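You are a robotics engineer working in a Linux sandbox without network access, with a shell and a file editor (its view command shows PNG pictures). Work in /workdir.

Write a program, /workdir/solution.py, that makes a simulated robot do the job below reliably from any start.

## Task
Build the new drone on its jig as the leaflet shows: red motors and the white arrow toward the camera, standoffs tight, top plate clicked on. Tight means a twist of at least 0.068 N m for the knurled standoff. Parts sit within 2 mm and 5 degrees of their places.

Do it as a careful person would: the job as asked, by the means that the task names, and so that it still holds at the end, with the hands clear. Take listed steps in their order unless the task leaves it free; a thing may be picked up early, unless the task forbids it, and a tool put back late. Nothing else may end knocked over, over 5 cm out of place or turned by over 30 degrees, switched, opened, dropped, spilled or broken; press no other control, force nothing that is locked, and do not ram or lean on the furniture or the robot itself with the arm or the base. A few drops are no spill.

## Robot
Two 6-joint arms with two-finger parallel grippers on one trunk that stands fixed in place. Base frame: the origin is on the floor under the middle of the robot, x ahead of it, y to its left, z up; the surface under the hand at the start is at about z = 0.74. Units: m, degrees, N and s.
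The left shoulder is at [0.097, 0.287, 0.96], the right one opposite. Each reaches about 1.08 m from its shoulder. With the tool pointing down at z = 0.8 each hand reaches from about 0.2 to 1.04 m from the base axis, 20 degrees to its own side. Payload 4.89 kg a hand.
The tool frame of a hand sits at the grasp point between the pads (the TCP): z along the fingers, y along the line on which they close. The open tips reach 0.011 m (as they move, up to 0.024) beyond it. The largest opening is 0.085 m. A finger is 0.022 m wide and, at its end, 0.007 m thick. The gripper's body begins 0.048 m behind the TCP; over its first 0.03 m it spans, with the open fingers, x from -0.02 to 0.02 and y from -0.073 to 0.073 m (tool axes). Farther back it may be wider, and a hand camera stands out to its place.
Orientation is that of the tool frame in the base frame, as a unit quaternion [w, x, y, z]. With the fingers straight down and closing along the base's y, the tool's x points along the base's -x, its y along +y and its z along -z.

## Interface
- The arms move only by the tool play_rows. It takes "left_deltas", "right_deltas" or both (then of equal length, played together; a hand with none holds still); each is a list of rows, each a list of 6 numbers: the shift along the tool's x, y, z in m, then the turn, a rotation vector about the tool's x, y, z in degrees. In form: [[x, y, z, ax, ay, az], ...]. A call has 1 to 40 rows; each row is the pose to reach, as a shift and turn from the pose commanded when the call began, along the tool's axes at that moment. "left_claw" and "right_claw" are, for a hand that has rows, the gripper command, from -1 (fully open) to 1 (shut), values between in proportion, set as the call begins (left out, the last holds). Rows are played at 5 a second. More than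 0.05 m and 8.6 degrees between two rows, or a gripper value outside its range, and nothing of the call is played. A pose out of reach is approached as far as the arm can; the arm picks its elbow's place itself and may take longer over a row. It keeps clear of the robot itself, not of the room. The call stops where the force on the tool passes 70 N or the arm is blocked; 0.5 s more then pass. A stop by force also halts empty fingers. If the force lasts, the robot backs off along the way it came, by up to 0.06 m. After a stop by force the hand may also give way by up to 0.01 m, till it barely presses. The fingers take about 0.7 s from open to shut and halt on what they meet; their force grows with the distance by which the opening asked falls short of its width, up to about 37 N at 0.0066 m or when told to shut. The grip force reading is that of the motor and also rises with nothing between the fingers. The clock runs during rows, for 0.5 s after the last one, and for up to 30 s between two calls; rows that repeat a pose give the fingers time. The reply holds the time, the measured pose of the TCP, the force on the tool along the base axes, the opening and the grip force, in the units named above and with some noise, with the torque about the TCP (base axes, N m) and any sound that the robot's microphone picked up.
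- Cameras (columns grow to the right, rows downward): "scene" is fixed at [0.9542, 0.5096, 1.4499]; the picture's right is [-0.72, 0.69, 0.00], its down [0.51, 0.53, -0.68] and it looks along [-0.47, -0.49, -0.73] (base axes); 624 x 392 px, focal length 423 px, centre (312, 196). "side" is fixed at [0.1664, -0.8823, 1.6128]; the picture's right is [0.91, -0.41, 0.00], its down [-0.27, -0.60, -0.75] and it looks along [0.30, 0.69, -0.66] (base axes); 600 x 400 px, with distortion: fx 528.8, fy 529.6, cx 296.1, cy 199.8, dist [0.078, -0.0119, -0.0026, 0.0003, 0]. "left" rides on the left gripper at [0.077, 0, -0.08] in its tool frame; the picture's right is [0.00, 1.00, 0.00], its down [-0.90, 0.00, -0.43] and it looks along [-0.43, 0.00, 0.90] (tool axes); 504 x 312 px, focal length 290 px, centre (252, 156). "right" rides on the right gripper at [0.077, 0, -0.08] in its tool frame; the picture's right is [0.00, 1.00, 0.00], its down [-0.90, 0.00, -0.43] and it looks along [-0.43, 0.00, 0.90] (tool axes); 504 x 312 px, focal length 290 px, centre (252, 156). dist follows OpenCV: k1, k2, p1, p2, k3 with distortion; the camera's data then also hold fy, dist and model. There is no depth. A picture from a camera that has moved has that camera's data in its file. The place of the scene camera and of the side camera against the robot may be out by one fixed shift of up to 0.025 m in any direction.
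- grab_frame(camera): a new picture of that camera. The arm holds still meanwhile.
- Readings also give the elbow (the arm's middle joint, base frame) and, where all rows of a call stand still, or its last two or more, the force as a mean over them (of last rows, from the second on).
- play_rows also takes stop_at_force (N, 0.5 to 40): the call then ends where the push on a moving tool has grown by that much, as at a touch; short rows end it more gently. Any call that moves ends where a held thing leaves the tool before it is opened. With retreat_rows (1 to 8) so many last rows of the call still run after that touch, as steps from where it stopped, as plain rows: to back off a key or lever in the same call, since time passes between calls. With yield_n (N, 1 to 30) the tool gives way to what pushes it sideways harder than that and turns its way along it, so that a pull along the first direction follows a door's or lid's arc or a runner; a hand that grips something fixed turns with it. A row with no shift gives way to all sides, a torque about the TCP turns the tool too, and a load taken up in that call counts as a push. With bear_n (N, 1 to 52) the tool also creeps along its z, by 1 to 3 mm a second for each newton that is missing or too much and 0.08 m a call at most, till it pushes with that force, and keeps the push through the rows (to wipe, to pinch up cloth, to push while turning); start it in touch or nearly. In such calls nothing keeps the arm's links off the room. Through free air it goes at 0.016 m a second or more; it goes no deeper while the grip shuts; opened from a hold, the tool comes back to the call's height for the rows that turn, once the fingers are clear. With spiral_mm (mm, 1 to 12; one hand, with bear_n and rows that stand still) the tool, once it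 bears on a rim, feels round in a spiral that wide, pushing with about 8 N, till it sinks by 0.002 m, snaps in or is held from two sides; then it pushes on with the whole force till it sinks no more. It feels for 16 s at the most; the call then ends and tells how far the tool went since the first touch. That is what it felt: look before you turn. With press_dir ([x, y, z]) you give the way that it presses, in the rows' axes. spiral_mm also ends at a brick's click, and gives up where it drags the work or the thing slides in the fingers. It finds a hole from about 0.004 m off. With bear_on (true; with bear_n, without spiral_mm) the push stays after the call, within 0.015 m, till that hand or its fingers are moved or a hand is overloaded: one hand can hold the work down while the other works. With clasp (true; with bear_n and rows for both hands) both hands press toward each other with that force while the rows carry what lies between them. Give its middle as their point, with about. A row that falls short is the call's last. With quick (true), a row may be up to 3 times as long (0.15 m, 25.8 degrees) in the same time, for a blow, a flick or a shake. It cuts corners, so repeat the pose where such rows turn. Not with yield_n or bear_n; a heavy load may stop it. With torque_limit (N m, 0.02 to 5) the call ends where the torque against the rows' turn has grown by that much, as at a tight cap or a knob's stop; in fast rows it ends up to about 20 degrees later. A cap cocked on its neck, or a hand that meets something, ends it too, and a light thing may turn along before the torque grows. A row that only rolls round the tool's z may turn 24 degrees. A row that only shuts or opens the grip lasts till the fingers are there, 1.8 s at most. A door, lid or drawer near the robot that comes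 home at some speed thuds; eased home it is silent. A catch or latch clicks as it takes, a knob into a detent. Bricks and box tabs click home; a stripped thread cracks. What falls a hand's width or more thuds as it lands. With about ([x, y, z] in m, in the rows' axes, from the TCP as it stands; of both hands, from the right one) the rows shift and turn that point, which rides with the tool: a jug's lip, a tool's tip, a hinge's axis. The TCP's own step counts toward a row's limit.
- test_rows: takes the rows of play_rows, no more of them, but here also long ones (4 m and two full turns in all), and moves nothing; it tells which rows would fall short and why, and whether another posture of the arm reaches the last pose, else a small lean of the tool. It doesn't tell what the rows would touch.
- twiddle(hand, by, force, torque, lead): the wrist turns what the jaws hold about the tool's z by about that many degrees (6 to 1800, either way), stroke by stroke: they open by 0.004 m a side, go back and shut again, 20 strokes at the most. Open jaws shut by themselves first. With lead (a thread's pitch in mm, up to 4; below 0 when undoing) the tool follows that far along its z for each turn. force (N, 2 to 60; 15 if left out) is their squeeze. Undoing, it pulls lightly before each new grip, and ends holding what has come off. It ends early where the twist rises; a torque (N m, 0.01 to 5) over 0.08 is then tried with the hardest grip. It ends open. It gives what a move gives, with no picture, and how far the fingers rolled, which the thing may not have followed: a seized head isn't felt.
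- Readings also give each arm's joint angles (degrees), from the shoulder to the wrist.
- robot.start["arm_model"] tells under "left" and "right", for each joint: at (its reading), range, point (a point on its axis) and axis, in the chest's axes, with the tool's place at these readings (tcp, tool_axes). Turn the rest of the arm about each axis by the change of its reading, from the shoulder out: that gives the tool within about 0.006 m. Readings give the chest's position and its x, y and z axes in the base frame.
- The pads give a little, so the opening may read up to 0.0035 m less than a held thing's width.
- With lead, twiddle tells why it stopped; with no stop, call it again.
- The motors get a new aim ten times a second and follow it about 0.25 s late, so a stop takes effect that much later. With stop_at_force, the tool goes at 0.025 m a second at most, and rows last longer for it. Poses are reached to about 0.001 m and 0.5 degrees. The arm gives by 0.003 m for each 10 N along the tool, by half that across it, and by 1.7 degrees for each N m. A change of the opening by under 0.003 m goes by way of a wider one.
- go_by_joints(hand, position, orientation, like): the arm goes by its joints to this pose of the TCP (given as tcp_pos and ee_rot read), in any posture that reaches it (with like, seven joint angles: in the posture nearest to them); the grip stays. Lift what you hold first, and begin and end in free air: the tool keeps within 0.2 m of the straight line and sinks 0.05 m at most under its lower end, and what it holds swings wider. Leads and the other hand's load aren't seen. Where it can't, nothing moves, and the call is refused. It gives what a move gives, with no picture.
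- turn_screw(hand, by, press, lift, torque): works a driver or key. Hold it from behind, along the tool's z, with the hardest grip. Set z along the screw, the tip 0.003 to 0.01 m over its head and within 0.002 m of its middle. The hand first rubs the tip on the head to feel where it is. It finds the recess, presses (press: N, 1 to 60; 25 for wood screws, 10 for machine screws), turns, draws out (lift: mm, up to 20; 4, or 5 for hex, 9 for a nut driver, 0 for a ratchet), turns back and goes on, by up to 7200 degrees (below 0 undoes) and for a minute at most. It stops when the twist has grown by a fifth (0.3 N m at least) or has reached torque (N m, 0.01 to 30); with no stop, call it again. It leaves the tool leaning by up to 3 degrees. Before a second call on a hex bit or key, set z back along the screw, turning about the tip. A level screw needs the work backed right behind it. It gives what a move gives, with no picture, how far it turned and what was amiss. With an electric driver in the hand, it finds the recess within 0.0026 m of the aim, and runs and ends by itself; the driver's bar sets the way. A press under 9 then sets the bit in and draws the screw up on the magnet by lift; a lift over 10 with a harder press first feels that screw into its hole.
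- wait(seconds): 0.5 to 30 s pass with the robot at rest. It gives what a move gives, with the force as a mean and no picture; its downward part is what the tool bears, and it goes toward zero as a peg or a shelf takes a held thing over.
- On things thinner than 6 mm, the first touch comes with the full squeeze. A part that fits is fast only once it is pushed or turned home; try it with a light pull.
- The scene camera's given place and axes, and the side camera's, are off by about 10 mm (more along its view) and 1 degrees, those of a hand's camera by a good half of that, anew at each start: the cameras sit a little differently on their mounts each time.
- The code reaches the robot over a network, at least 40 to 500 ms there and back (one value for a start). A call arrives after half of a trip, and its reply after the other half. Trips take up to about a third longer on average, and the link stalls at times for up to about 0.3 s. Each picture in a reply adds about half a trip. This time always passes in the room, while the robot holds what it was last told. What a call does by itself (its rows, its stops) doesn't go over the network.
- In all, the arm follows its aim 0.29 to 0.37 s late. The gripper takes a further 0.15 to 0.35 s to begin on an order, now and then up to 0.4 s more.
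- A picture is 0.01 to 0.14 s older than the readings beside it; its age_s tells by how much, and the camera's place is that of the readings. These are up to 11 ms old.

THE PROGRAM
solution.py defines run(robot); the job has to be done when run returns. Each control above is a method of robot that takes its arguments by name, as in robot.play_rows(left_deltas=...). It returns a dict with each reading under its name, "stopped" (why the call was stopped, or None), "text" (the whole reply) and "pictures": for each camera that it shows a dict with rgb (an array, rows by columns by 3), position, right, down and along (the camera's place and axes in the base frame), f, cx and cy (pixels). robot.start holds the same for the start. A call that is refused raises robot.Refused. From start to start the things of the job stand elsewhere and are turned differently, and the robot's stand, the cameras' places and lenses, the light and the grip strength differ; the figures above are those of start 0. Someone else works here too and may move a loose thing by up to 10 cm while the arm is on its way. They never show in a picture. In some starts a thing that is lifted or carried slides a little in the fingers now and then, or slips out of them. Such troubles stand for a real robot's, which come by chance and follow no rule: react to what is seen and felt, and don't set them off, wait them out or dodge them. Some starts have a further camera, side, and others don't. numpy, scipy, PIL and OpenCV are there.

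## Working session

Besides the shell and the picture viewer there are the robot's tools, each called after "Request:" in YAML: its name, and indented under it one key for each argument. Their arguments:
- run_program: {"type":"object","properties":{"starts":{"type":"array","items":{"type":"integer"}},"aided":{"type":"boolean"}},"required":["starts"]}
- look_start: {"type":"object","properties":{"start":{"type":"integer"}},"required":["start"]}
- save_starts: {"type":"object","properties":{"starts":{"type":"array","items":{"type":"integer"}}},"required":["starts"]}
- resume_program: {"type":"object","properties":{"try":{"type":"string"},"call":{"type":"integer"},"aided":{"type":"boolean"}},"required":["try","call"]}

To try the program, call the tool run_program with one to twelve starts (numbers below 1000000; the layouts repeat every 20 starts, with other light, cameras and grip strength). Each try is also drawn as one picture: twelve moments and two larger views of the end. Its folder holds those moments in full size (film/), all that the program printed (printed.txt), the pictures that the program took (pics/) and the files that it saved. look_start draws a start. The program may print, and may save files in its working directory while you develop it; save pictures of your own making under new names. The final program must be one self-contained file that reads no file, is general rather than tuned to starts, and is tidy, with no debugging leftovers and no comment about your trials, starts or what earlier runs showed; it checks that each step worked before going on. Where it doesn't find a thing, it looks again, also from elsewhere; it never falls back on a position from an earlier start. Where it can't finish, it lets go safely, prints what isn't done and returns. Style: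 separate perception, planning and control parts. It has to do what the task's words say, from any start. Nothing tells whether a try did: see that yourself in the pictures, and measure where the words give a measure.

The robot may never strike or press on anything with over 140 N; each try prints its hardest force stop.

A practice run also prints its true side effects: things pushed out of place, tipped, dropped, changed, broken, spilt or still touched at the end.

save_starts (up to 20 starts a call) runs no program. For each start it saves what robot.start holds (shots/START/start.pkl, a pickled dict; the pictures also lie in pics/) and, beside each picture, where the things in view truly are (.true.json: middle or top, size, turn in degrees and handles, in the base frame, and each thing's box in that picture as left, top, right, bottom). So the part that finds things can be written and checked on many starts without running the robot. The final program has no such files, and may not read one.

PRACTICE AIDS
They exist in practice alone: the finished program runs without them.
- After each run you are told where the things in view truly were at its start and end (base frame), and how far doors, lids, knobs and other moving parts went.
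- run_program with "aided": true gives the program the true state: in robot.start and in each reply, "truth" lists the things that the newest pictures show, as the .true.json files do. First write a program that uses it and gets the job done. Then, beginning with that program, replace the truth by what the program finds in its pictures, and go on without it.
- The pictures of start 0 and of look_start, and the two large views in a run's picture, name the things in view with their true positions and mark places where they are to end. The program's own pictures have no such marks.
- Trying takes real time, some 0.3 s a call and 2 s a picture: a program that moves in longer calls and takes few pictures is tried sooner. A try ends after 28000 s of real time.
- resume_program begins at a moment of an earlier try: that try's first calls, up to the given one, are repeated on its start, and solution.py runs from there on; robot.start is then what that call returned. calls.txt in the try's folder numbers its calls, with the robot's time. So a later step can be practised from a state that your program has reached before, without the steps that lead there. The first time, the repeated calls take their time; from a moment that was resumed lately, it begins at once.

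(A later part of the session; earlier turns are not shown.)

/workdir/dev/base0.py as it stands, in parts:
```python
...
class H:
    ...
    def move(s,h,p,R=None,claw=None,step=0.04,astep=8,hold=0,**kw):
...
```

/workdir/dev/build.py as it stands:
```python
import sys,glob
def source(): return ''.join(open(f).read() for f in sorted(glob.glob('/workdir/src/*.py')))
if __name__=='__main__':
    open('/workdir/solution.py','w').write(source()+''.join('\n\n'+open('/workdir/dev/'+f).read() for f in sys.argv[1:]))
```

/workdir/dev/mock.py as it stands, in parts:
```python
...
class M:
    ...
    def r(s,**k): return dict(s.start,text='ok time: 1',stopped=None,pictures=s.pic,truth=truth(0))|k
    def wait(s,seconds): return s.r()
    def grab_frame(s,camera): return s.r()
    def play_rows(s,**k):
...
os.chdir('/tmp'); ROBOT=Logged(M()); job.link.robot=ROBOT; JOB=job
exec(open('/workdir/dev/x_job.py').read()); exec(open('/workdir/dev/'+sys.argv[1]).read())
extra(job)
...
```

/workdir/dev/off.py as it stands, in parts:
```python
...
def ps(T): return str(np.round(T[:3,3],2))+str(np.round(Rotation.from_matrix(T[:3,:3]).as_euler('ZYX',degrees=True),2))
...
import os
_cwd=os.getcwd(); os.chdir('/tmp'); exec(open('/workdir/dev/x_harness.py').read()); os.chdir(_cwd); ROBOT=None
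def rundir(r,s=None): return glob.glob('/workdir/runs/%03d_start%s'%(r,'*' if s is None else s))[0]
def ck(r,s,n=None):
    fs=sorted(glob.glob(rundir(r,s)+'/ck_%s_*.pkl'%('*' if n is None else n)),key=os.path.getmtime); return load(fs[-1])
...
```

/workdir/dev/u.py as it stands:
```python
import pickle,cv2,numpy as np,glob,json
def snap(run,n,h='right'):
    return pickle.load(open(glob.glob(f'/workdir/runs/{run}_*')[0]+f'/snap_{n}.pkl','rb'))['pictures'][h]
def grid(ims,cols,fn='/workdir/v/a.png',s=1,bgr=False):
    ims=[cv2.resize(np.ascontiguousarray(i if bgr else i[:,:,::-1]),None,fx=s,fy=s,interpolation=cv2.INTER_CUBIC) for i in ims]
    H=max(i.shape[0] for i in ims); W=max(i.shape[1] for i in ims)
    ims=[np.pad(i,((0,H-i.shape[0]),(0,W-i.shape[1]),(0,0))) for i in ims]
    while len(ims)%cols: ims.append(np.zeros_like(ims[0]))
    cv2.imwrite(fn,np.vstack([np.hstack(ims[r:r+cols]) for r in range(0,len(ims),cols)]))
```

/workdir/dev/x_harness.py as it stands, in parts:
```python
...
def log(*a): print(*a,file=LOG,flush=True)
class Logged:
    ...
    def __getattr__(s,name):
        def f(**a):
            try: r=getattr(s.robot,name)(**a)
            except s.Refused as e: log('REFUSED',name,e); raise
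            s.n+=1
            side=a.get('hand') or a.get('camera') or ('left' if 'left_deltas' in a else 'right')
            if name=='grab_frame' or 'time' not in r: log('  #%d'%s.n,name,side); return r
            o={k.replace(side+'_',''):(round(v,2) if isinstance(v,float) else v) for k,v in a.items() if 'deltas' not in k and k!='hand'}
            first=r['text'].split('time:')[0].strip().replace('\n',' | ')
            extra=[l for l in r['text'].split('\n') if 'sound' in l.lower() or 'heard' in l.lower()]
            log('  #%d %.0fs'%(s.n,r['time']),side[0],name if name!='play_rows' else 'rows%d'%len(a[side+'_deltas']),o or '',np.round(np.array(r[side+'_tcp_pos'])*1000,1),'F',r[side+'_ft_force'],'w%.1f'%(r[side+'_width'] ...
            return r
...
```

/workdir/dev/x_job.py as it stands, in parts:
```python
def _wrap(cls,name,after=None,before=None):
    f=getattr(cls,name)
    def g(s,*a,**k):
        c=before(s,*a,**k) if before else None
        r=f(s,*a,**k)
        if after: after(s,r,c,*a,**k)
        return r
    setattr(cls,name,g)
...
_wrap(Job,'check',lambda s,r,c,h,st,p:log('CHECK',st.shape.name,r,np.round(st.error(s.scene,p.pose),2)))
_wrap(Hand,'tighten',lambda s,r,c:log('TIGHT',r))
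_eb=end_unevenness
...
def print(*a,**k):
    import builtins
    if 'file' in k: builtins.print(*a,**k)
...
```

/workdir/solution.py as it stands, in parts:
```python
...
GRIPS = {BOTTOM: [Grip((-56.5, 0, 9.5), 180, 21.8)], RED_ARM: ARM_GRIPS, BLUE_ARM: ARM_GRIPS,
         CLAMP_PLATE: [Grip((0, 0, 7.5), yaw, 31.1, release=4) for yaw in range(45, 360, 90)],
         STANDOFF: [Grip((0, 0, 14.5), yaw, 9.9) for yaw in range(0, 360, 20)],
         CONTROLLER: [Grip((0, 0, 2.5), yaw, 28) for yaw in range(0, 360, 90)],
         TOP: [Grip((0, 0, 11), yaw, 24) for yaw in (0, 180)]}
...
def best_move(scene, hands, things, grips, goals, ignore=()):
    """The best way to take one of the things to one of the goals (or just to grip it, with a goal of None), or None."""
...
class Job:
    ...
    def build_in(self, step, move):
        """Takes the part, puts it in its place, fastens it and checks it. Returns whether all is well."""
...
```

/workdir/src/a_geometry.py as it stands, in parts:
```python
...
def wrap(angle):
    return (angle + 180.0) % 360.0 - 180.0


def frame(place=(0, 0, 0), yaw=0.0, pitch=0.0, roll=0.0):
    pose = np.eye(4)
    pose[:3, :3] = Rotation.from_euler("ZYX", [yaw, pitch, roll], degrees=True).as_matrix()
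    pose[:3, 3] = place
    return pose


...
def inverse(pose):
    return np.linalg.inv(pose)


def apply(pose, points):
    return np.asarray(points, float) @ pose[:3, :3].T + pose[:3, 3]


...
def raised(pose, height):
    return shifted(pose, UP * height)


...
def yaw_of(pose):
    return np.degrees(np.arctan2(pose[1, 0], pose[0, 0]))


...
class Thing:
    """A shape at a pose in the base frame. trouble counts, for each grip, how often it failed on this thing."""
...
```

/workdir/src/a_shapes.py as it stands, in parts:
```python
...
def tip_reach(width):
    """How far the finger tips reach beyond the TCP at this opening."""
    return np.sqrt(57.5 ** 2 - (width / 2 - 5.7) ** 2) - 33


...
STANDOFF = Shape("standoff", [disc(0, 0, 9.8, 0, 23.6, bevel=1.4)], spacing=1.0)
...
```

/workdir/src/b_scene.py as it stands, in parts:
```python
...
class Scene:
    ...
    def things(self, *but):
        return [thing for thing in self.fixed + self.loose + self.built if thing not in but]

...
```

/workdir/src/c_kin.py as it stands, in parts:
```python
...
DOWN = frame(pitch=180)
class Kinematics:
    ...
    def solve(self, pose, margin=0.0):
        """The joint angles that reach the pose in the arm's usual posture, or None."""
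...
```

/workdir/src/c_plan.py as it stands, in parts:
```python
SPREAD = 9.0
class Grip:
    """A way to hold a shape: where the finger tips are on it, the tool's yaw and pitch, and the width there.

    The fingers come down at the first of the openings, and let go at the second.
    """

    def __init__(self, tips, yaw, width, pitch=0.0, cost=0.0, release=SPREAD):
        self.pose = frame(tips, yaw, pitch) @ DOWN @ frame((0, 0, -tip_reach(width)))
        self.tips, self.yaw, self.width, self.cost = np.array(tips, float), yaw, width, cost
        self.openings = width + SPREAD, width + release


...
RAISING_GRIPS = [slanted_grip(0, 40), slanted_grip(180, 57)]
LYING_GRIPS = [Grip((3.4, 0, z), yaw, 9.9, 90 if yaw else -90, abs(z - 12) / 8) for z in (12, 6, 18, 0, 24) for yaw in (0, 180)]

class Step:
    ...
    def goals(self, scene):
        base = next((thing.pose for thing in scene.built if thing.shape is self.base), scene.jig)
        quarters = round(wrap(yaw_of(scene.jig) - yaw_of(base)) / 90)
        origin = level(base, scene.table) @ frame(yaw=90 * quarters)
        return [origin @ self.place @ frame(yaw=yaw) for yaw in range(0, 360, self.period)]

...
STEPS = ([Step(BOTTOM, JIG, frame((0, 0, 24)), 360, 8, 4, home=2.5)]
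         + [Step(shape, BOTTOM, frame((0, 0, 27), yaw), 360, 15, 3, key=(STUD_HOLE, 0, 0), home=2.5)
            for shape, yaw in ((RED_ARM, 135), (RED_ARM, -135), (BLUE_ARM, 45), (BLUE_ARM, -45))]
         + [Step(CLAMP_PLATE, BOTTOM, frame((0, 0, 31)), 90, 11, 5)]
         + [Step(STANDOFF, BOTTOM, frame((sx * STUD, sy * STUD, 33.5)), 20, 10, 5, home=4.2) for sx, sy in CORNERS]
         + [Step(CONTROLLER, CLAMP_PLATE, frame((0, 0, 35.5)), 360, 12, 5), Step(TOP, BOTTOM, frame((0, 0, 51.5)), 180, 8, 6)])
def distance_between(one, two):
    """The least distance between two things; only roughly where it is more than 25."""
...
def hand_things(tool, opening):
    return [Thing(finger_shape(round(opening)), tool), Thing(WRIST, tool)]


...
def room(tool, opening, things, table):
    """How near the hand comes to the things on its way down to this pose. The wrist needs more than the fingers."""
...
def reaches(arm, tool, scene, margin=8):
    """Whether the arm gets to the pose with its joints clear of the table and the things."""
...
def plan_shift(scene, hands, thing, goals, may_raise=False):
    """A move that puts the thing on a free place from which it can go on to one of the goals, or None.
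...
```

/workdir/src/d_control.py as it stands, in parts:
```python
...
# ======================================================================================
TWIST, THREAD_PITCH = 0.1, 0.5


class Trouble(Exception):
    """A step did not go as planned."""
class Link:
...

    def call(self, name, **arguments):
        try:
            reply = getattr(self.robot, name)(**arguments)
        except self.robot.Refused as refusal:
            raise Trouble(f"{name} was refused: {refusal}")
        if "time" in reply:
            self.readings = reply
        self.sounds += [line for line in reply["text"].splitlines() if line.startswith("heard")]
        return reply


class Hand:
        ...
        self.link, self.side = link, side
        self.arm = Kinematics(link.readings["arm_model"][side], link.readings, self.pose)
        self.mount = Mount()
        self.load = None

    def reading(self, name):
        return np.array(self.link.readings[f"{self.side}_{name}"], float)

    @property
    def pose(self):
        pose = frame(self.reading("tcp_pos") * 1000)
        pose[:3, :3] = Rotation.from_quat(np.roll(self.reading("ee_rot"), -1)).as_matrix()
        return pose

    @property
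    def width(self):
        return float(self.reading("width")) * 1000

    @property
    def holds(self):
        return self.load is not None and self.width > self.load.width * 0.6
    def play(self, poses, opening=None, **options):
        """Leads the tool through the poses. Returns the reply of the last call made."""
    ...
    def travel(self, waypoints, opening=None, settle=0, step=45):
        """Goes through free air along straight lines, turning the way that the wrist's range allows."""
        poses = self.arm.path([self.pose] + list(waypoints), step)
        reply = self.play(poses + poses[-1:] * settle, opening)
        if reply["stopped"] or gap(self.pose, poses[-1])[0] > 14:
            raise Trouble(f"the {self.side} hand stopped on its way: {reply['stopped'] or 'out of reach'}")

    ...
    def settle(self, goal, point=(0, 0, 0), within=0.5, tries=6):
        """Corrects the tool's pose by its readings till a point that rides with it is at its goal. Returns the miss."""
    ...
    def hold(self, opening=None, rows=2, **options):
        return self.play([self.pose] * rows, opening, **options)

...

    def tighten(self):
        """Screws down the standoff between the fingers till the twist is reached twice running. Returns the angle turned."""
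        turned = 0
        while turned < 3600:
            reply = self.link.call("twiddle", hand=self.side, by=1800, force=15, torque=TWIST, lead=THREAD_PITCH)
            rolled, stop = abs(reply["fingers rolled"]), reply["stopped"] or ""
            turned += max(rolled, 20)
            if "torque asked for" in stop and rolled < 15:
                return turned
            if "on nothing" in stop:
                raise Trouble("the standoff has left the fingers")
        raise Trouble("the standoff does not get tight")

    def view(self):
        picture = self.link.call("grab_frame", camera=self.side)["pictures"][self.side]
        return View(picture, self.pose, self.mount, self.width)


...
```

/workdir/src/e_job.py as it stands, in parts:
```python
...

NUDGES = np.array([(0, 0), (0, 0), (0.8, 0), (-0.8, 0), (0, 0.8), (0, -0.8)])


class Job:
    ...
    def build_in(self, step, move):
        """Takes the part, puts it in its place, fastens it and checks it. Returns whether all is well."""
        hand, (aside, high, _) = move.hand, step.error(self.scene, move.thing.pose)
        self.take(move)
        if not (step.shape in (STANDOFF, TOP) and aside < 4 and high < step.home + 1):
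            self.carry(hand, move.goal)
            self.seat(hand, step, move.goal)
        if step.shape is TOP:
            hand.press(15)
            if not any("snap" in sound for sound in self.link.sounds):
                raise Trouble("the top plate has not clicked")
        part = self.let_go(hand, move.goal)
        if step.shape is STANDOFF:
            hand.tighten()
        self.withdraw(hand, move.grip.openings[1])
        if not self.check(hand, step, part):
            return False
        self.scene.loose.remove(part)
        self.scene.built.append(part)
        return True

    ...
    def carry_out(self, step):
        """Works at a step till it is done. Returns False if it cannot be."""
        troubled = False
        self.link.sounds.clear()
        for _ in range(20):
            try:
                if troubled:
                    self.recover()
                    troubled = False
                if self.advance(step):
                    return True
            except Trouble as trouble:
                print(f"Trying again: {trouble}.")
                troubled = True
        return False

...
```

```bash
cd /workdir/dev; sed -n '391,470p' ../runs/019_start58/log.txt | grep -v '^  #[0-9]* grab' | cut -c1-190 | grep -v 'rows[0-9]* *\[' | head -40; cat > t25.py <<'EOF'
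from off import *
job=ck(19,58,499); sc=job.scene; hands=list(job.hands.values())
for t in sc.loose: print(t.shape.name,ps(inverse(sc.jig)@t.pose))
t=[t for t in sc.loose if t.shape is STANDOFF][0]
for g in LYING_GRIPS+RAISING_GRIPS:
    tool=t.pose@g.pose; f,w=hand_things(tool,g.openings[0])
    print(g.tips,g.yaw,'room %.1f'%room(tool,g.openings[0],sc.things(t),sc.table),[(o.shape.name[:6],round(distance_between(f,o),1)) for o in sc.things(t) if distance_between(f,o)<8],[reaches(h.arm,tool,sc) for h in hands])
EOF
python3 t25.py
```

```text
follow standoff SLID pin [ -3.1   0.5  -1.1   0.  -10.9   0. ] 0.69 free [ -3.2   0.5  -1.    0.  -11.    0. ] 0.81 
   miss [ 0.2 -0.4 12.4]
  #296 482s r rows18 {'stop_at_force': 2} [668.2 -79.8 812.2] F [-0.8, -0.3, 0.7] w9.9 g34 stopped in row 14 (right): TOUCH  
   miss [-0.4 -1.2  0.7]
  #297 526s r twiddle {'by': 1800, 'force': 15, 'torque': 0.1, 'lead': 0.5} [667.5 -75.2 811.8] F [-0.1, 0.2, -0.3] w0.0 g28 the grip shut on nothing  530.0
X tw {'by': 1800, 'force': 15, 'torque': 0.1, 'lead': 0.5} 530.0 the grip shut on nothing
X seat0 yaw []
  #299 527s r rows2 {'claw': 1.0} [667.5 -75.2 811.8] F [-1.0, 0.3, -0.6] w0.0 g28   
  #301 529s r wait {'seconds': 0.5} [667.5 -75.2 811.9] F [1.0, -0.4, 0.0] w0.0 g27   
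  #302 530s r wait {'seconds': 0.5} [667.5 -75.2 811.8] F [-0.5, 0.0, 0.6] w0.0 g28   
  #303 531s r wait {'seconds': 0.5} [667.5 -75.2 811.9] F [-0.2, -0.6, 0.6] w0.0 g27   
  #305 534s r wait {'seconds': 0.5} [667.  -76.  811.8] F [-0.1, -1.1, 0.6] w0.0 g27   
  #306 535s r wait {'seconds': 0.5} [667.  -76.  811.8] F [0.0, 0.3, 0.8] w0.0 g28   
  #307 536s r wait {'seconds': 0.5} [667.  -75.9 811.8] F [0.3, -0.4, -0.2] w0.0 g27   
  #309 538s r wait {'seconds': 0.5} [667.  -75.8 812. ] F [0.3, -0.7, 0.5] w0.0 g28   
  #310 539s r wait {'seconds': 0.5} [667.  -75.8 812. ] F [0.3, 0.2, -0.9] w0.0 g28   
  #311 540s r wait {'seconds': 0.5} [667.  -75.8 812. ] F [0.1, -0.2, -0.4] w0.0 g28   
  #313 543s r wait {'seconds': 0.5} [666.7 -75.8 811.9] F [0.3, -0.2, 0.5] w0.0 g27   
  #314 544s r wait {'seconds': 0.5} [666.7 -75.8 811.9] F [0.6, 0.2, 0.4] w0.0 g28   
  #315 545s r wait {'seconds': 0.5} [666.7 -75.8 811.9] F [1.0, -1.1, 0.4] w0.0 g27   
X probe g 27.3 [ 0.    0.01 -0.03] | 2.8 [0.04 0.01 0.  ] | 8.1 [ 0.    0.02 -0.01] | 16.2 [-0.01  0.   -0.02]
  #316 547s r rows2 {'claw': 0.6} [666.7 -75.8 811.9] F [-0.6, -0.8, 0.4] w16.8 g0   
X fwd yaw []
  #319 550s r rows2 {'claw': 1.0} [667.5 -75.  812.1] F [-1.0, 1.1, 0.1] w0.0 g28   
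  #321 552s r wait {'seconds': 0.5} [667.5 -75.  812.1] F [0.5, 1.2, 0.7] w0.0 g27   
  #322 553s r wait {'seconds': 0.5} [667.5 -75.  812.1] F [0.2, -0.1, -0.3] w0.0 g27   
  #323 554s r wait {'seconds': 0.5} [667.5 -75.  812.1] F [1.2, -0.1, 0.4] w0.0 g27   
  #325 556s r wait {'seconds': 0.5} [667.5 -75.  812.1] F [0.0, 0.2, 0.4] w0.0 g27   
  #326 558s r wait {'seconds': 0.5} [667.5 -75.  812.2] F [-0.6, 0.1, -0.1] w0.0 g27   
  #327 559s r wait {'seconds': 0.5} [667.5 -75.  812.2] F [-0.1, 0.9, 0.6] w0.0 g27   
  #329 561s r wait {'seconds': 0.5} [667.5 -75.1 812.2] F [0.2, 0.2, -0.4] w0.0 g27   
  #330 562s r wait {'seconds': 0.5} [667.5 -75.1 812.2] F [0.3, -0.2, 0.7] w0.0 g28   
  #331 563s r wait {'seconds': 0.5} [667.5 -75.1 812.2] F [-0.1, -0.3, 0.7] w0.0 g28   
  #333 566s r wait {'seconds': 0.5} [668.1 -74.4 812.3] F [0.2, 0.0, 0.0] w0.0 g28   
  #334 567s r wait {'seconds': 0.5} [668.1 -74.4 812.3] F [0.6, 0.2, -0.1] w0.0 g27   
  #335 568s r wait {'seconds': 0.5} [668.1 -74.4 812.3] F [1.3, -0.1, 1.1] w0.0 g27   
  #337 570s r wait {'seconds': 0.5} [667.5 -74.8 812.3] F [0.3, -0.8, 0.6] w0.0 g27   
  #338 572s r wait {'seconds': 0.5} [667.5 -74.8 812.3] F [-0.3, 0.7, -0.1] w0.0 g28   
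  #339 573s r wait {'seconds': 0.5} [667.5 -74.8 812.3] F [-0.3, -0.6, -0.1] w0.0 g27   
  #341 575s r wait {'seconds': 0.5} [667.7 -74.7 812.5] F [-0.7, 0.8, 0.3] w0.0 g27   
top plate [ -52.84 -283.96   -0.21][134.31  -0.77   0.  ]
flight controller [-215.54  207.88   -0.09][-124.37    0.36   -0.68]
standoff [35.58 69.9  12.83][-105.29   90.    179.95]
[ 3.4  0.  12. ] 0 room -6.1 [('jig', np.float64(-3.5)), ('blue m', np.float64(-6.1))] [True, True]
[ 3.4  0.  12. ] 180 room -6.1 [('jig', np.float64(-3.5)), ('blue m', np.float64(-6.1))] [True, True]
[3.4 0.  6. ] 0 room -6.1 [('jig', np.float64(1.7)), ('blue m', np.float64(-6.1))] [True, True]
[3.4 0.  6. ] 180 room -6.1 [('jig', np.float64(1.7)), ('blue m', np.float64(-6.1))] [True, True]
[ 3.4  0.  18. ] 0 room -6.1 [('jig', np.float64(-4.9)), ('blue m', np.float64(-6.1))] [True, True]
[ 3.4  0.  18. ] 180 room -6.1 [('jig', np.float64(-4.9)), ('blue m', np.float64(-6.1))] [True, True]
[3.4 0.  0. ] 0 room -6.1 [('jig', np.float64(1.7)), ('blue m', np.float64(-6.1))] [True, True]
[3.4 0.  0. ] 180 room -6.1 [('jig', np.float64(1.7)), ('blue m', np.float64(-6.1))] [True, True]
[ 3.4  0.  24. ] 0 room -6.0 [('jig', np.float64(-5.1)), ('blue m', np.float64(-6.0))] [True, True]
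[ 3.4  0.  24. ] 180 room -6.0 [('jig', np.float64(-5.1)), ('blue m', np.float64(-6.0))] [True, True]
[-4.72648887  0.         11.07066371] 0 room -4.8 [('jig', np.float64(-4.8)), ('blue m', np.float64(-2.8))] [False, True]
[-2.29102939  0.         13.22537625] 180 room -5.1 [('jig', np.float64(-5.1)), ('blue m', np.float64(-5.1))] [True, True]
```

```bash
cd /workdir; cp -r src /tmp/src_before_022; python3 - <<'EOF'
import re
p='src/d_control.py'; s=open(p).read()
s=s.replace("TWIST, THREAD_PITCH = 0.1, 0.5\n","TWIST, THREAD_PITCH = 0.075, 0.5\n")
a=s.index("    def tighten(self):"); b=s.index("    def view(self):")
s=s[:a]+'''    def roll(self, angle, twist):
        """Turns slowly about the tool's axis till the twist has grown by this much. Returns whether it did."""
        poses = [self.pose @ frame(yaw=turn) for turn in np.arange(1.5, angle, 1.5)]
        return "torque" in (self.play(poses, torque_limit=twist)["stopped"] or "")

    def tighten(self):
        """Runs down the standoff between the open fingers, till slow strokes with the hardest grip meet the twist and more."""
        for _ in range(4):
            reply = self.link.call("twiddle", hand=self.side, by=1800, force=15, torque=TWIST + 0.01, lead=THREAD_PITCH)
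            if "on nothing" in (reply["stopped"] or ""):
                raise Trouble("the standoff has left the fingers")
            home, opening = self.pose, self.width
            back = next((turn for turn in (40, 80) if all(self.arm.solve(home @ frame(yaw=end - turn), 3) is not None for end in (0, 80))), 0)
            self.travel([home @ frame(yaw=-back)])
            self.settle(home @ frame(yaw=-back), tries=2)
            self.hold(0)
            tight = self.roll(45, TWIST)
            if tight:
                self.roll(36, 0.06)
            self.hold(opening)
            self.travel([home])
            if tight:
                return
            self.settle(home, tries=2)
        raise Trouble("the standoff does not get tight")

'''+s[b:]
s=s.replace('''    def call(self, name, **arguments):''','''    @property
    def time(self):
        return self.readings["time"]

    def call(self, name, **arguments):''')
open(p,'w').write(s)
p='src/e_job.py'; s=open(p).read()
s=s.replace('''        if step.shape is STANDOFF:
            hand.tighten()
''','''        if step.shape is STANDOFF:
            upright = raised(move.goal, 2.3) @ move.grip.pose
            hand.hold(move.grip.openings[1])
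            hand.travel([upright], step=3)
            hand.settle(upright)
            hand.tighten()
''')
s=s.replace('''        troubled = False
        self.link.sounds.clear()
        for _ in range(20):
            try:
''','''        troubled, begun = False, self.link.time
        self.link.sounds.clear()
        for _ in range(20):
            if self.link.time > begun + STEP_SECONDS:
                break
            try:
''')
s=s.replace('''(0, 0.8), (0, -0.8)])
''','''(0, 0.8), (0, -0.8)])
STEP_SECONDS = 900
''')
open(p,'w').write(s)
p='dev/x_harness.py'; s=open(p).read()
s=s.replace('''        def f(**a):
''','''        def f(**a):
            if getattr(s,'__dict__').get('t',0)>2600: raise RuntimeError('dev time guard')
''').replace('''            s.n+=1
''','''            s.n+=1; s.__dict__['t']=r.get('time',0)
''')
s=s.replace("_wrap(Hand,'tighten',lambda s,r,c:log('TIGHT',r))","_wrap(Hand,'tighten',lambda s,r,c:log('TIGHT','%.0fs'%(s.link.time-c)),lambda s:s.link.time)\n_wrap(Hand,'roll',lambda s,r,c,*a:log('ROLL',a,r,round(-wrap(yaw_of(s.pose)-c)),'g',s.reading('gripper_force')),lambda s,*a:yaw_of(s.pose))")
open(p,'w').write(s)
EOF
grep -E 'twiddle' runs/021_start41/log.txt | cut -c1-200; grep -m1 -A3 -B3 twiddle runs/021_start41/log.txt | cut -c1-200
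cd dev; cat > t26.py <<'EOF'
# coverage of grips for standoffs lying on the jig board under the built drone
from off import *
job=ck(19,58,499); sc=job.scene; hands=list(job.hands.values())
t=[t for t in sc.loose if t.shape is STANDOFF][0]
rng=np.random.default_rng(0); P=[t.pose]
while len(P)<60:
    p=sc.jig@frame((*rng.uniform(-100,100,2),12.8),rng.uniform(0,360),90)@frame((0,0,-11.8))
    if distance_between(Thing(STANDOFF,raised(p,2)),sc.fixed[0])>1.5: P.append(p)
def lean(g,a):
    g=copy.copy(g); g.pose=frame(yaw=a)@g.pose; return g
def small(g,o):
    g=copy.copy(g); g.openings=(g.width+o,)*2; return g
def end(yaw,x):
    g=Grip((0,0,0),0,23.6); g.pose=frame((3,0,11.8),pitch=-90)@frame(yaw=yaw)@frame((x,0,0))@g.pose; return g
up=[Grip((2.6,0,z),yaw,9.9,90 if yaw else -90) for z in (12,6,18,0,24,-4,28) for yaw in (0,180)]
S={'now':LYING_GRIPS,'up':up,'small':[small(g,5) for g in up],'end':[small(end(y,x),6) for y in (90,-90) for x in (0,7,-7)],
   'lean':[small(lean(Grip((1.0,0,z),0,9.9,-90),a),5) for z in (12,3,21) for a in (9,-9)],
   'pitch':[small(Grip((2.6-11*np.sin(np.radians(abs(a))),0,12+np.sign(a)*k),0,9.9,-90+a),6) for a in (-25,25,-45,45) for k in (-10,0,10)]}
ok={k:[] for k in S}
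for p in P:
    t.pose=p
    for k,G in S.items(): ok[k].append(any(room(p@g.pose,g.openings[0],sc.things(t),sc.table)>1.5 for g in G))
acc=np.zeros(len(P),bool)
for k in S: acc|=ok[k]; print(k,np.mean(ok[k]).round(2),acc.mean().round(2),ok[k][0])
print([np.round(apply(inverse(sc.jig)@p,STANDOFF.middle)[:2]).astype(int).tolist() for p,a in zip(P,acc) if not a])
EOF
time python3 t26.py
```

```text
  #285 499s l twiddle {'by': 1800, 'force': 15, 'torque': 0.1, 'lead': 0.5} [567.  -28.5 813.9] F [-1.4, -0.1, 0.3] w16.0 g0   1120.0
  #286 534s l twiddle {'by': 1800, 'force': 15, 'torque': 0.1, 'lead': 0.5} [566.3 -28.3 813.9] F [-0.2, -0.7, 0.4] w16.0 g0 the twist at the wrist rose to the torque asked for  307.0
  #287 547s l twiddle {'by': 1800, 'force': 15, 'torque': 0.1, 'lead': 0.5} [566.4 -28.2 814. ] F [0.5, -0.3, 0.0] w16.0 g0 the twist at the wrist rose to the torque asked for  1.0
   miss [0.7 0.5 5.5]
  #284 435s l rows4 {'bear_n': 5, 'press_dir': [0.001876823925703384, 0.0006923039214215041, 0.9999979991216146], 'spiral_mm': 2} [565.9 -28.8 814.2] F [0.4, 0.1, 1.1] w9.8 g44 stopped in row 4 (left)
   miss [-0.1  0.4  2.6]
  #285 499s l twiddle {'by': 1800, 'force': 15, 'torque': 0.1, 'lead': 0.5} [567.  -28.5 813.9] F [-1.4, -0.1, 0.3] w16.0 g0   1120.0
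  #286 534s l twiddle {'by': 1800, 'force': 15, 'torque': 0.1, 'lead': 0.5} [566.3 -28.3 813.9] F [-0.2, -0.7, 0.4] w16.0 g0 the twist at the wrist rose to the torque asked for  307.0
  #287 547s l twiddle {'by': 1800, 'force': 15, 'torque': 0.1, 'lead': 0.5} [566.4 -28.2 814. ] F [0.5, -0.3, 0.0] w16.0 g0 the twist at the wrist rose to the torque asked for  1.0
TIGHT 1447.0
now 0.33 0.33 False
up 0.37 0.37 False
small 0.4 0.4 False
end 0.32 0.52 True
lean 0.37 0.52 False
pitch 0.33 0.57 False
[[27, -46], [21, 46], [-40, -15], [-75, 34], [23, -23], [96, 37], [38, -22], [44, 5], [-28, 14], [19, -32], [78, -55], [59, -54], [-15, 24], [-31, -14], [78, -55], [31, -45], [72, -51], [34, 43], [-62, 35], [35, -36], [42, 58], [49, 70], [40, -41], [87, 37], [42, 14], [-75, 45]]
real	3m31.668s
user	3m31.576s
sys	0m0.087s
```

```bash
cd /workdir; python3 - <<'EOF'
p='src/c_plan.py'; s=open(p).read()
s=s.replace('''    """A way to hold a shape: where the finger tips are on it, the tool's yaw and pitch, and the width there.''','''    """A way to hold a shape: where the finger tips are on it, the tool's yaw, pitch and spin, and the width there.''')
s=s.replace('''pitch=0.0, cost=0.0, release=SPREAD):
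        self.pose = frame(tips, yaw, pitch) @ DOWN @ frame((0, 0, -tip_reach(width)))''','''pitch=0.0, cost=0.0, release=SPREAD, spin=0.0):
        self.pose = frame(tips, yaw, pitch) @ DOWN @ frame((0, 0, -tip_reach(width)), spin)''')
s=s.replace('''LYING_GRIPS = [Grip((3.4, 0, z), yaw, 9.9, 90 if yaw else -90, abs(z - 12) / 8) for z in (12, 6, 18, 0, 24) for yaw in (0, 180)]''',
'''LYING_GRIPS = ([Grip((2.7, 0, z), 0, 9.9, -90, abs(z - 12) / 8, spin=spin) for z in (12, 6, 18, 0, 24) for spin in (0, 180)]
               + [Grip((2.7, y, 11.8), 0, 23.6, -90, 2 + abs(y) / 8, spin=spin) for y in (0, 7, -7) for spin in (90, -90)])''')
open(p,'w').write(s)
p='dev/mock.py'; s=open(p).read()
s=s.replace("        return s.r()\n    def twiddle","        return s.r(stopped='the torque grew') if 'torque_limit' in k else s.r()\n    def twiddle")
open(p,'w').write(s)
EOF
cd dev; cat > x_m.py <<'EOF'
def extra(job):
    h=job.hands['right']; h.tighten()
EOF
python3 mock.py x_m.py 19 42 371; cat > t25.py <<'EOF'
from off import *
job=ck(19,58,499); sc=job.scene; hands=list(job.hands.values())
t=[t for t in sc.loose if t.shape is STANDOFF][0]
for g in LYING_GRIPS[:2]+LYING_GRIPS[10:]:
    tool=t.pose@g.pose; print(g.tips,ps(inverse(sc.jig)@tool),'room %.1f'%room(tool,g.openings[0],sc.things(t),sc.table))
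t0=time.time(); m=plan_shift(sc,hands,t,STEPS[9].goals(sc)); print(time.time()-t0, m and (m.hand.side,m.grip.tips,ps(inverse(sc.jig)@m.goal)))
EOF
python3 t25.py
```

```text
TIGHT None
7
[ 2.7  0.  12. ] [38.74 81.48 34.63][-105.24   -0.    180.  ] room -5.4
[ 2.7  0.  12. ] [38.74 81.48 34.63][  74.76    0.   -180.  ] room -5.4
[ 2.7  0.  11.8] [38.68 81.28 34.31][ 164.76   -0.   -180.  ] room 1.2
[ 2.7  0.  11.8] [38.68 81.28 34.31][-15.24   0.   180.  ] room 1.2
[ 2.7  7.  11.8] [31.93 83.12 34.31][ 164.76   -0.   -180.  ] room 2.9
[ 2.7  7.  11.8] [31.93 83.12 34.31][-15.24   0.   180.  ] room 2.9
[ 2.7 -7.  11.8] [45.44 79.44 34.31][ 164.76   -0.   -180.  ] room -3.1
[ 2.7 -7.  11.8] [45.44 79.44 34.31][-15.24   0.   180.  ] room -3.1
7.066040515899658 ('right', array([ 2.7,  7. , 11.8]), '[ 20.22 200.9    4.9 ][-150.03   90.      0.  ]')
```

```bash
cd /workdir; python3 - <<'EOF'
p='dev/x_job.py'; s=open(p).read()
old="_wrap(Hand,'tighten',lambda s,r,c:log('TIGHT',r))"
assert old in s
s=s.replace(old,"_wrap(Hand,'tighten',lambda s,r,c:log('TIGHT','%.0fs'%(s.link.time-c)),lambda s:s.link.time)\n_wrap(Hand,'roll',lambda s,r,c,*a:log('ROLL',a,r,round(-wrap(yaw_of(s.pose)-c)),'g',s.reading('gripper_force')),lambda s,*a:yaw_of(s.pose))")
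open(p,'w').write(s)
EOF
grep -n "time guard" -A4 dev/x_harness.py; cd dev; python3 mock.py x_m.py 19 42 371; grep '^  #' /tmp/log.txt | cut -c1-150; cat > x_m.py <<'EOF'
def extra(job):
    h=job.hands['right']; ROBOT.robot.start['time']=2700.
    try: h.hold(); h.hold(); log('no guard')
    except RuntimeError as e: log('guard ok')
    ROBOT.t=0; ROBOT.robot.start['time']=700.
    sc=job.scene; st=STEPS[7]; m=best_move(sc,[h],[t for t in sc.loose if t.shape is STANDOFF],GRIPS[STANDOFF],st.goals(sc))
    job.take=lambda m:(setattr(h,'load',Thing(STANDOFF,inverse(m.grip.pose))),h.travel([m.goal@m.grip.pose])); job.carry=job.seat=lambda *a:None; job.check=lambda *a:True
    log(job.build_in(st,m))
EOF
python3 mock.py x_m.py 19 42 371; cd ..; python3 dev/build.py x_harness.py x_job.py; python3 -c "import ast;ast.parse(open('solution.py').read())"
```

```text
11:            if getattr(s,'__dict__').get('t',0)>2600: raise RuntimeError('dev time guard')
12-            try: r=getattr(s.robot,name)(**a)
13-            except s.Refused as e: log('REFUSED',name,e); raise
14-            s.n+=1; s.__dict__['t']=r.get('time',0)
15-            side=a.get('hand') or a.get('camera') or ('left' if 'left_deltas' in a else 'right')
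ROLL (45, 0.075) True 43 g 0.0
ROLL (36, 0.06) True 34 g 0.0
TIGHT 0s
7
  #1 728s r twiddle {'by': 1800, 'force': 15, 'torque': 0.08, 'lead': 0.5} [705.8 -37.6 848.6] F [0.6, -0.2, -0.5] w85.2 g0 the twist at the wrist ros
  #2 728s r rows10  [705.8 -37.6 848.6] F [0.6, -0.2, -0.5] w85.2 g0  ok 
  #3 728s r rows2 {'claw': 1.0} [705.8 -37.6 848.6] F [0.6, -0.2, -0.5] w85.2 g0  ok 
  #4 728s r rows29 {'torque_limit': 0.07} [705.8 -37.6 848.6] F [0.6, -0.2, -0.5] w85.2 g0 the torque grew ok 
  #5 728s r rows23 {'torque_limit': 0.06} [705.8 -37.6 848.6] F [0.6, -0.2, -0.5] w85.2 g0 the torque grew ok 
  #6 728s r rows2 {'claw': -1.0} [705.8 -37.6 848.6] F [0.6, -0.2, -0.5] w85.2 g0  ok 
  #7 728s r rows1  [705.8 -37.6 848.6] F [0.6, -0.2, -0.5] w85.2 g0  ok 
guard ok
ROLL (45, 0.075) True 44 g 0.0
ROLL (36, 0.06) True 34 g 0.0
TIGHT 0s
True
13
```

Request:
run_program:
  starts: [60,61,62,63,64,65,66,67,68,69,70,71]

```text
start 60: the program ran to its end; ended at 1245 s after 505 calls; force stops 0; side effects: none; picture: runs/022_start60/film.png
truly, at the start (base frame, m): bottom plate middle [0.434, 0.285, 0.752], turned -16.0 degrees; red motor arm middle [0.624, -0.166, 0.76], turned 101.0 degrees; red motor arm middle [0.683, 0.153, 0.76], turned 46.0 degrees; blue motor arm middle [0.717, 0.3, 0.76], turned -50.0 degrees; blue motor arm middle [0.776, -0.182, 0.76], turned -106.0 degrees; clamp plate middle [0.493, -0.023, 0.752], turned -142.0 degrees; flight controller middle [0.477, -0.096, 0.745], turned 7.0 degrees; knurled standoff middle [0.528, -0.166, 0.752], turned 45.0 degrees; knurled standoff middle [0.436, 0.12, 0.752], turned 5.0 degrees; knurled standoff middle [0.55, 0.235, 0.755], turned 108.0 degrees; knurled standoff middle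 [0.643, 0.231, 0.752], turned -34.0 degrees; top plate middle [0.596, -0.296, 0.751], turned -24.0 degrees; camera box middle [0.556, 0.375, 0.75], turned -85.0 degrees; brown flat box right side middle [0.605, 0.493, 0.741], turned to -0.0 degrees (shut 90.0, open 0.0); brown flat box right back ear middle [0.7, 0.493, 0.741], turned to 0.0 degrees (shut 90.0, open 0.0); brown flat box right front ear middle [0.508, 0.493, 0.741], turned to -0.0 degrees (shut 90.0, open 0.0)
truly, at the end (base frame, m): bottom plate middle [0.646, 0.0, 0.776], turned -90.0 degrees; red motor arm middle [0.599, -0.048, 0.787], turned -135.0 degrees; red motor arm middle [0.599, 0.047, 0.787], turned 135.0 degrees; blue motor arm middle [0.694, 0.047, 0.787], turned 45.0 degrees; blue motor arm middle [0.694, -0.048, 0.787], turned -45.0 degrees; clamp plate middle [0.646, -0.001, 0.779], turned 180.0 degrees; flight controller middle [0.646, -0.001, 0.781], turned -90.0 degrees; knurled standoff middle [0.625, -0.021, 0.786], turned 72.0 degrees; knurled standoff middle [0.667, -0.021, 0.786], turned -50.0 degrees; knurled standoff middle [0.668, 0.021, 0.786], turned 135.0 degrees; knurled standoff middle [0.626, 0.021, 0.786], turned -88.0 degrees; top plate middle [0.646, 0.0, 0.803], turned -90.0 degrees; brown flat box inner wall middle [0.453, 0.6, 0.741], turned to -0.0 degrees (shut 90.0, open 0.0); brown flat box right front ear middle [0.508, 0.493, 0.741], turned to -0.0 degrees (shut 90.0, open 0.0); brown flat box wall top middle [0.481, 0.6, 0.741], turned to -0.0 degrees (shut 90.0, open 0.0); brown flat box front wall middle [0.509, 0.6, 0.741], turned to -0.0 degrees (shut 90.0, open 0.0)
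truly, parts that move: brown flat box right side turns from 90 (shut) to 0 (open) degrees: -0 at the start, -0 to -0 on the way, -0 at the end; brown flat box right back ear turns from 90 (shut) to 0 (open) degrees: 0 at the start, 0 to 0 on the way, 0 at the end; brown flat box right front ear turns from 90 (shut) to 0 (open) degrees: -0 at the start, -0 to -0 on the way, -0 at the end; brown flat box inner wall turns from 90 (shut) to 0 (open) degrees: -0 at the start, -0 to -0 on the way, -0 at the end; brown flat box wall top turns from 90 (shut) to 0 (open) degrees: -0 at the start, -0 to -0 on the way, -0 at the end; brown flat box front wall turns from 90 (shut) to 0 (open) degrees: -0 at the start, -0 to -0 on the way, -0 at the end; brown flat box right lid wing turns from 90 (shut) to 0 (open) degrees: 0 at the start, 0 to 0 on the way, 0 at the end

start 61: the program ran to its end; ended at 1288 s after 453 calls; force stops 0; side effects: none; picture: runs/022_start61/film.png
truly, at the start (base frame, m): bottom plate middle [0.336, 0.151, 0.752], turned -3.0 degrees; red motor arm middle [0.699, -0.37, 0.76], turned 87.0 degrees; red motor arm middle [0.644, 0.156, 0.76], turned -87.0 degrees; blue motor arm middle [0.364, 0.341, 0.76], turned -110.0 degrees; blue motor arm middle [0.625, -0.277, 0.76], turned -112.0 degrees; clamp plate middle [0.416, -0.329, 0.754], turned 127.0 degrees; flight controller middle [0.684, -0.139, 0.745], turned -68.0 degrees; knurled standoff middle [0.616, 0.271, 0.752], turned -124.0 degrees; knurled standoff middle [0.408, -0.098, 0.752], turned 178.0 degrees; knurled standoff middle [0.345, -0.098, 0.752], turned 57.0 degrees; knurled standoff middle [0.526, 0.148, 0.752], turned -14.0 degrees; top plate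 middle [0.453, -0.219, 0.751], turned 156.0 degrees; camera box middle [0.456, 0.325, 0.75], turned -85.0 degrees; brown flat box right back ear middle [0.6, 0.444, 0.741], turned to 0.0 degrees (shut 90.0, open 0.0); brown flat box right side middle [0.505, 0.443, 0.741], turned to -0.0 degrees (shut 90.0, open 0.0); brown flat box right lid wing middle [0.696, 0.453, 0.741], turned to 0.0 degrees (shut 90.0, open 0.0)
truly, at the end (base frame, m): bottom plate middle [0.546, -0.049, 0.776], turned -90.0 degrees; red motor arm middle [0.498, -0.002, 0.787], turned 135.0 degrees; red motor arm middle [0.499, -0.097, 0.787], turned -135.0 degrees; blue motor arm middle [0.594, -0.001, 0.787], turned 45.0 degrees; blue motor arm middle [0.594, -0.097, 0.787], turned -45.0 degrees; clamp plate middle [0.546, -0.049, 0.779], turned 90.0 degrees; flight controller middle [0.546, -0.049, 0.781], turned -91.0 degrees; knurled standoff middle [0.567, -0.028, 0.786], turned -94.0 degrees; knurled standoff middle [0.567, -0.07, 0.786], turned 123.0 degrees; knurled standoff middle [0.525, -0.028, 0.786], turned -68.0 degrees; top plate middle [0.546, -0.049, 0.803], turned 90.0 degrees; brown flat box front wall middle [0.409, 0.55, 0.741], turned to -0.0 degrees (shut 90.0, open 0.0); brown flat box wall top middle [0.38, 0.55, 0.741], turned to -0.0 degrees (shut 90.0, open 0.0); brown flat box inner wall middle [0.353, 0.55, 0.741], turned to -0.0 degrees (shut 90.0, open 0.0); brown flat box right front ear middle [0.408, 0.443, 0.741], turned to -0.0 degrees (shut 90.0, open 0.0); brown flat box middle [0.505, 0.55, 0.741], turned -90.0 degrees
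truly, parts that move: brown flat box right back ear turns from 90 (shut) to 0 (open) degrees: 0 at the start, 0 to 0 on the way, 0 at the end; brown flat box right side turns from 90 (shut) to 0 (open) degrees: -0 at the start, -0 to -0 on the way, -0 at the end; brown flat box right lid wing turns from 90 (shut) to 0 (open) degrees: 0 at the start, 0 to 0 on the way, 0 at the end; brown flat box front wall turns from 90 (shut) to 0 (open) degrees: -0 at the start, -0 to -0 on the way, -0 at the end; brown flat box wall top turns from 90 (shut) to 0 (open) degrees: -0 at the start, -0 to -0 on the way, -0 at the end; brown flat box inner wall turns from 90 (shut) to 0 (open) degrees: -0 at the start, -0 to -0 on the way, -0 at the end; brown flat box right front ear turns from 90 (shut) to 0 (open) degrees: -0 at the start, -0 to -0 on the way, -0 at the end

start 62: the program ran to its end; ended at 658 s after 447 calls; force stops 1, the hardest at 73 N; side effects: none; picture: runs/022_start62/film.png
truly, at the start (base frame, m): bottom plate middle [0.524, 0.185, 0.764], turned -116.0 degrees; red motor arm middle [0.598, -0.356, 0.76], turned 137.0 degrees; red motor arm middle [0.815, 0.16, 0.76], turned -75.0 degrees; blue motor arm middle [0.707, 0.167, 0.76], turned -95.0 degrees; blue motor arm middle [0.73, -0.278, 0.76], turned -105.0 degrees; clamp plate middle [0.485, -0.272, 0.747], turned -89.0 degrees; flight controller middle [0.568, -0.102, 0.745], turned -80.0 degrees; knurled standoff middle [0.522, -0.15, 0.752], turned 179.0 degrees; knurled standoff middle [0.642, 0.227, 0.752], turned 159.0 degrees; knurled standoff middle [0.607, 0.079, 0.752], turned 164.0 degrees; knurled standoff middle [0.657, 0.139, 0.752], turned -19.0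 degrees; top plate middle [0.615, -0.2, 0.751], turned -132.0 degrees; camera box middle [0.606, 0.325, 0.75], turned -85.0 degrees; brown flat box right side middle [0.655, 0.443, 0.741], turned to -0.0 degrees (shut 90.0, open 0.0); brown flat box right front ear middle [0.558, 0.443, 0.741], turned to -0.0 degrees (shut 90.0, open 0.0); brown flat box right back ear middle [0.75, 0.443, 0.741], turned to 0.0 degrees (shut 90.0, open 0.0)
truly, at the end (base frame, m): bottom plate middle [0.695, -0.05, 0.776], turned -90.0 degrees; red motor arm middle [0.598, -0.356, 0.76], turned 137.0 degrees; red motor arm middle [0.815, 0.16, 0.76], turned -75.0 degrees; blue motor arm middle [0.707, 0.167, 0.76], turned -95.0 degrees; blue motor arm middle [0.73, -0.278, 0.76], turned -105.0 degrees; clamp plate middle [0.485, -0.272, 0.747], turned -89.0 degrees; flight controller middle [0.568, -0.102, 0.745], turned -80.0 degrees; knurled standoff middle [0.522, -0.15, 0.752], turned 179.0 degrees; knurled standoff middle [0.642, 0.227, 0.752], turned 159.0 degrees; knurled standoff middle [0.607, 0.079, 0.752], turned 164.0 degrees; knurled standoff middle [0.657, 0.139, 0.752], turned -19.0 degrees; top plate middle [0.615, -0.2, 0.751], turned -132.0 degrees; brown flat box inner wall middle [0.503, 0.55, 0.741], turned to -0.0 degrees (shut 90.0, open 0.0); brown flat box wall top middle [0.531, 0.55, 0.741], turned to -0.0 degrees (shut 90.0, open 0.0); brown flat box front wall middle [0.559, 0.55, 0.741], turned to -0.0 degrees (shut 90.0, open 0.0); brown flat box right front ear middle [0.558, 0.443, 0.741], turned to -0.0 degrees (shut 90.0, open 0.0)
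truly, parts that move: brown flat box right side turns from 90 (shut) to 0 (open) degrees: -0 at the start, -0 to -0 on the way, -0 at the end; brown flat box right front ear turns from 90 (shut) to 0 (open) degrees: -0 at the start, -0 to -0 on the way, -0 at the end; brown flat box right back ear turns from 90 (shut) to 0 (open) degrees: 0 at the start, 0 to 0 on the way, 0 at the end; brown flat box inner wall turns from 90 (shut) to 0 (open) degrees: -0 at the start, -0 to -0 on the way, -0 at the end; brown flat box wall top turns from 90 (shut) to 0 (open) degrees: -0 at the start, -0 to -0 on the way, -0 at the end; brown flat box front wall turns from 90 (shut) to 0 (open) degrees: -0 at the start, -0 to -0 on the way, -0 at the end; brown flat box right lid wing turns from 90 (shut) to 0 (open) degrees: 0 at the start, 0 to 0 on the way, 0 at the end

start 63: the program ran to its end; ended at 1382 s after 557 calls; force stops 0; side effects: none; picture: runs/022_start63/film.png
truly, at the start (base frame, m): bottom plate middle [0.497, 0.255, 0.763], turned 83.0 degrees; red motor arm middle [0.694, -0.23, 0.76], turned 169.0 degrees; red motor arm middle [0.734, 0.228, 0.76], turned 15.0 degrees; blue motor arm middle [0.681, 0.381, 0.76], turned -76.0 degrees; blue motor arm middle [0.693, -0.287, 0.76], turned 0.0 degrees; clamp plate middle [0.613, 0.041, 0.755], turned 139.0 degrees; flight controller middle [0.456, -0.135, 0.745], turned 162.0 degrees; knurled standoff middle [0.415, 0.019, 0.752], turned -110.0 degrees; knurled standoff middle [0.511, -0.042, 0.752], turned -90.0 degrees; knurled standoff middle [0.601, 0.13, 0.752], turned -34.0 degrees; knurled standoff middle [0.746, -0.153, 0.752], turned 77.0 degrees; top plate middle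 [0.562, -0.175, 0.751], turned -74.0 degrees; camera box middle [0.556, 0.375, 0.75], turned -85.0 degrees; drone leaflet middle [0.874, -0.078, 0.873], turned -89.0 degrees; brown flat box right side middle [0.605, 0.493, 0.741], turned to -0.0 degrees (shut 90.0, open 0.0); brown flat box right front ear middle [0.508, 0.493, 0.741], turned to -0.0 degrees (shut 90.0, open 0.0)
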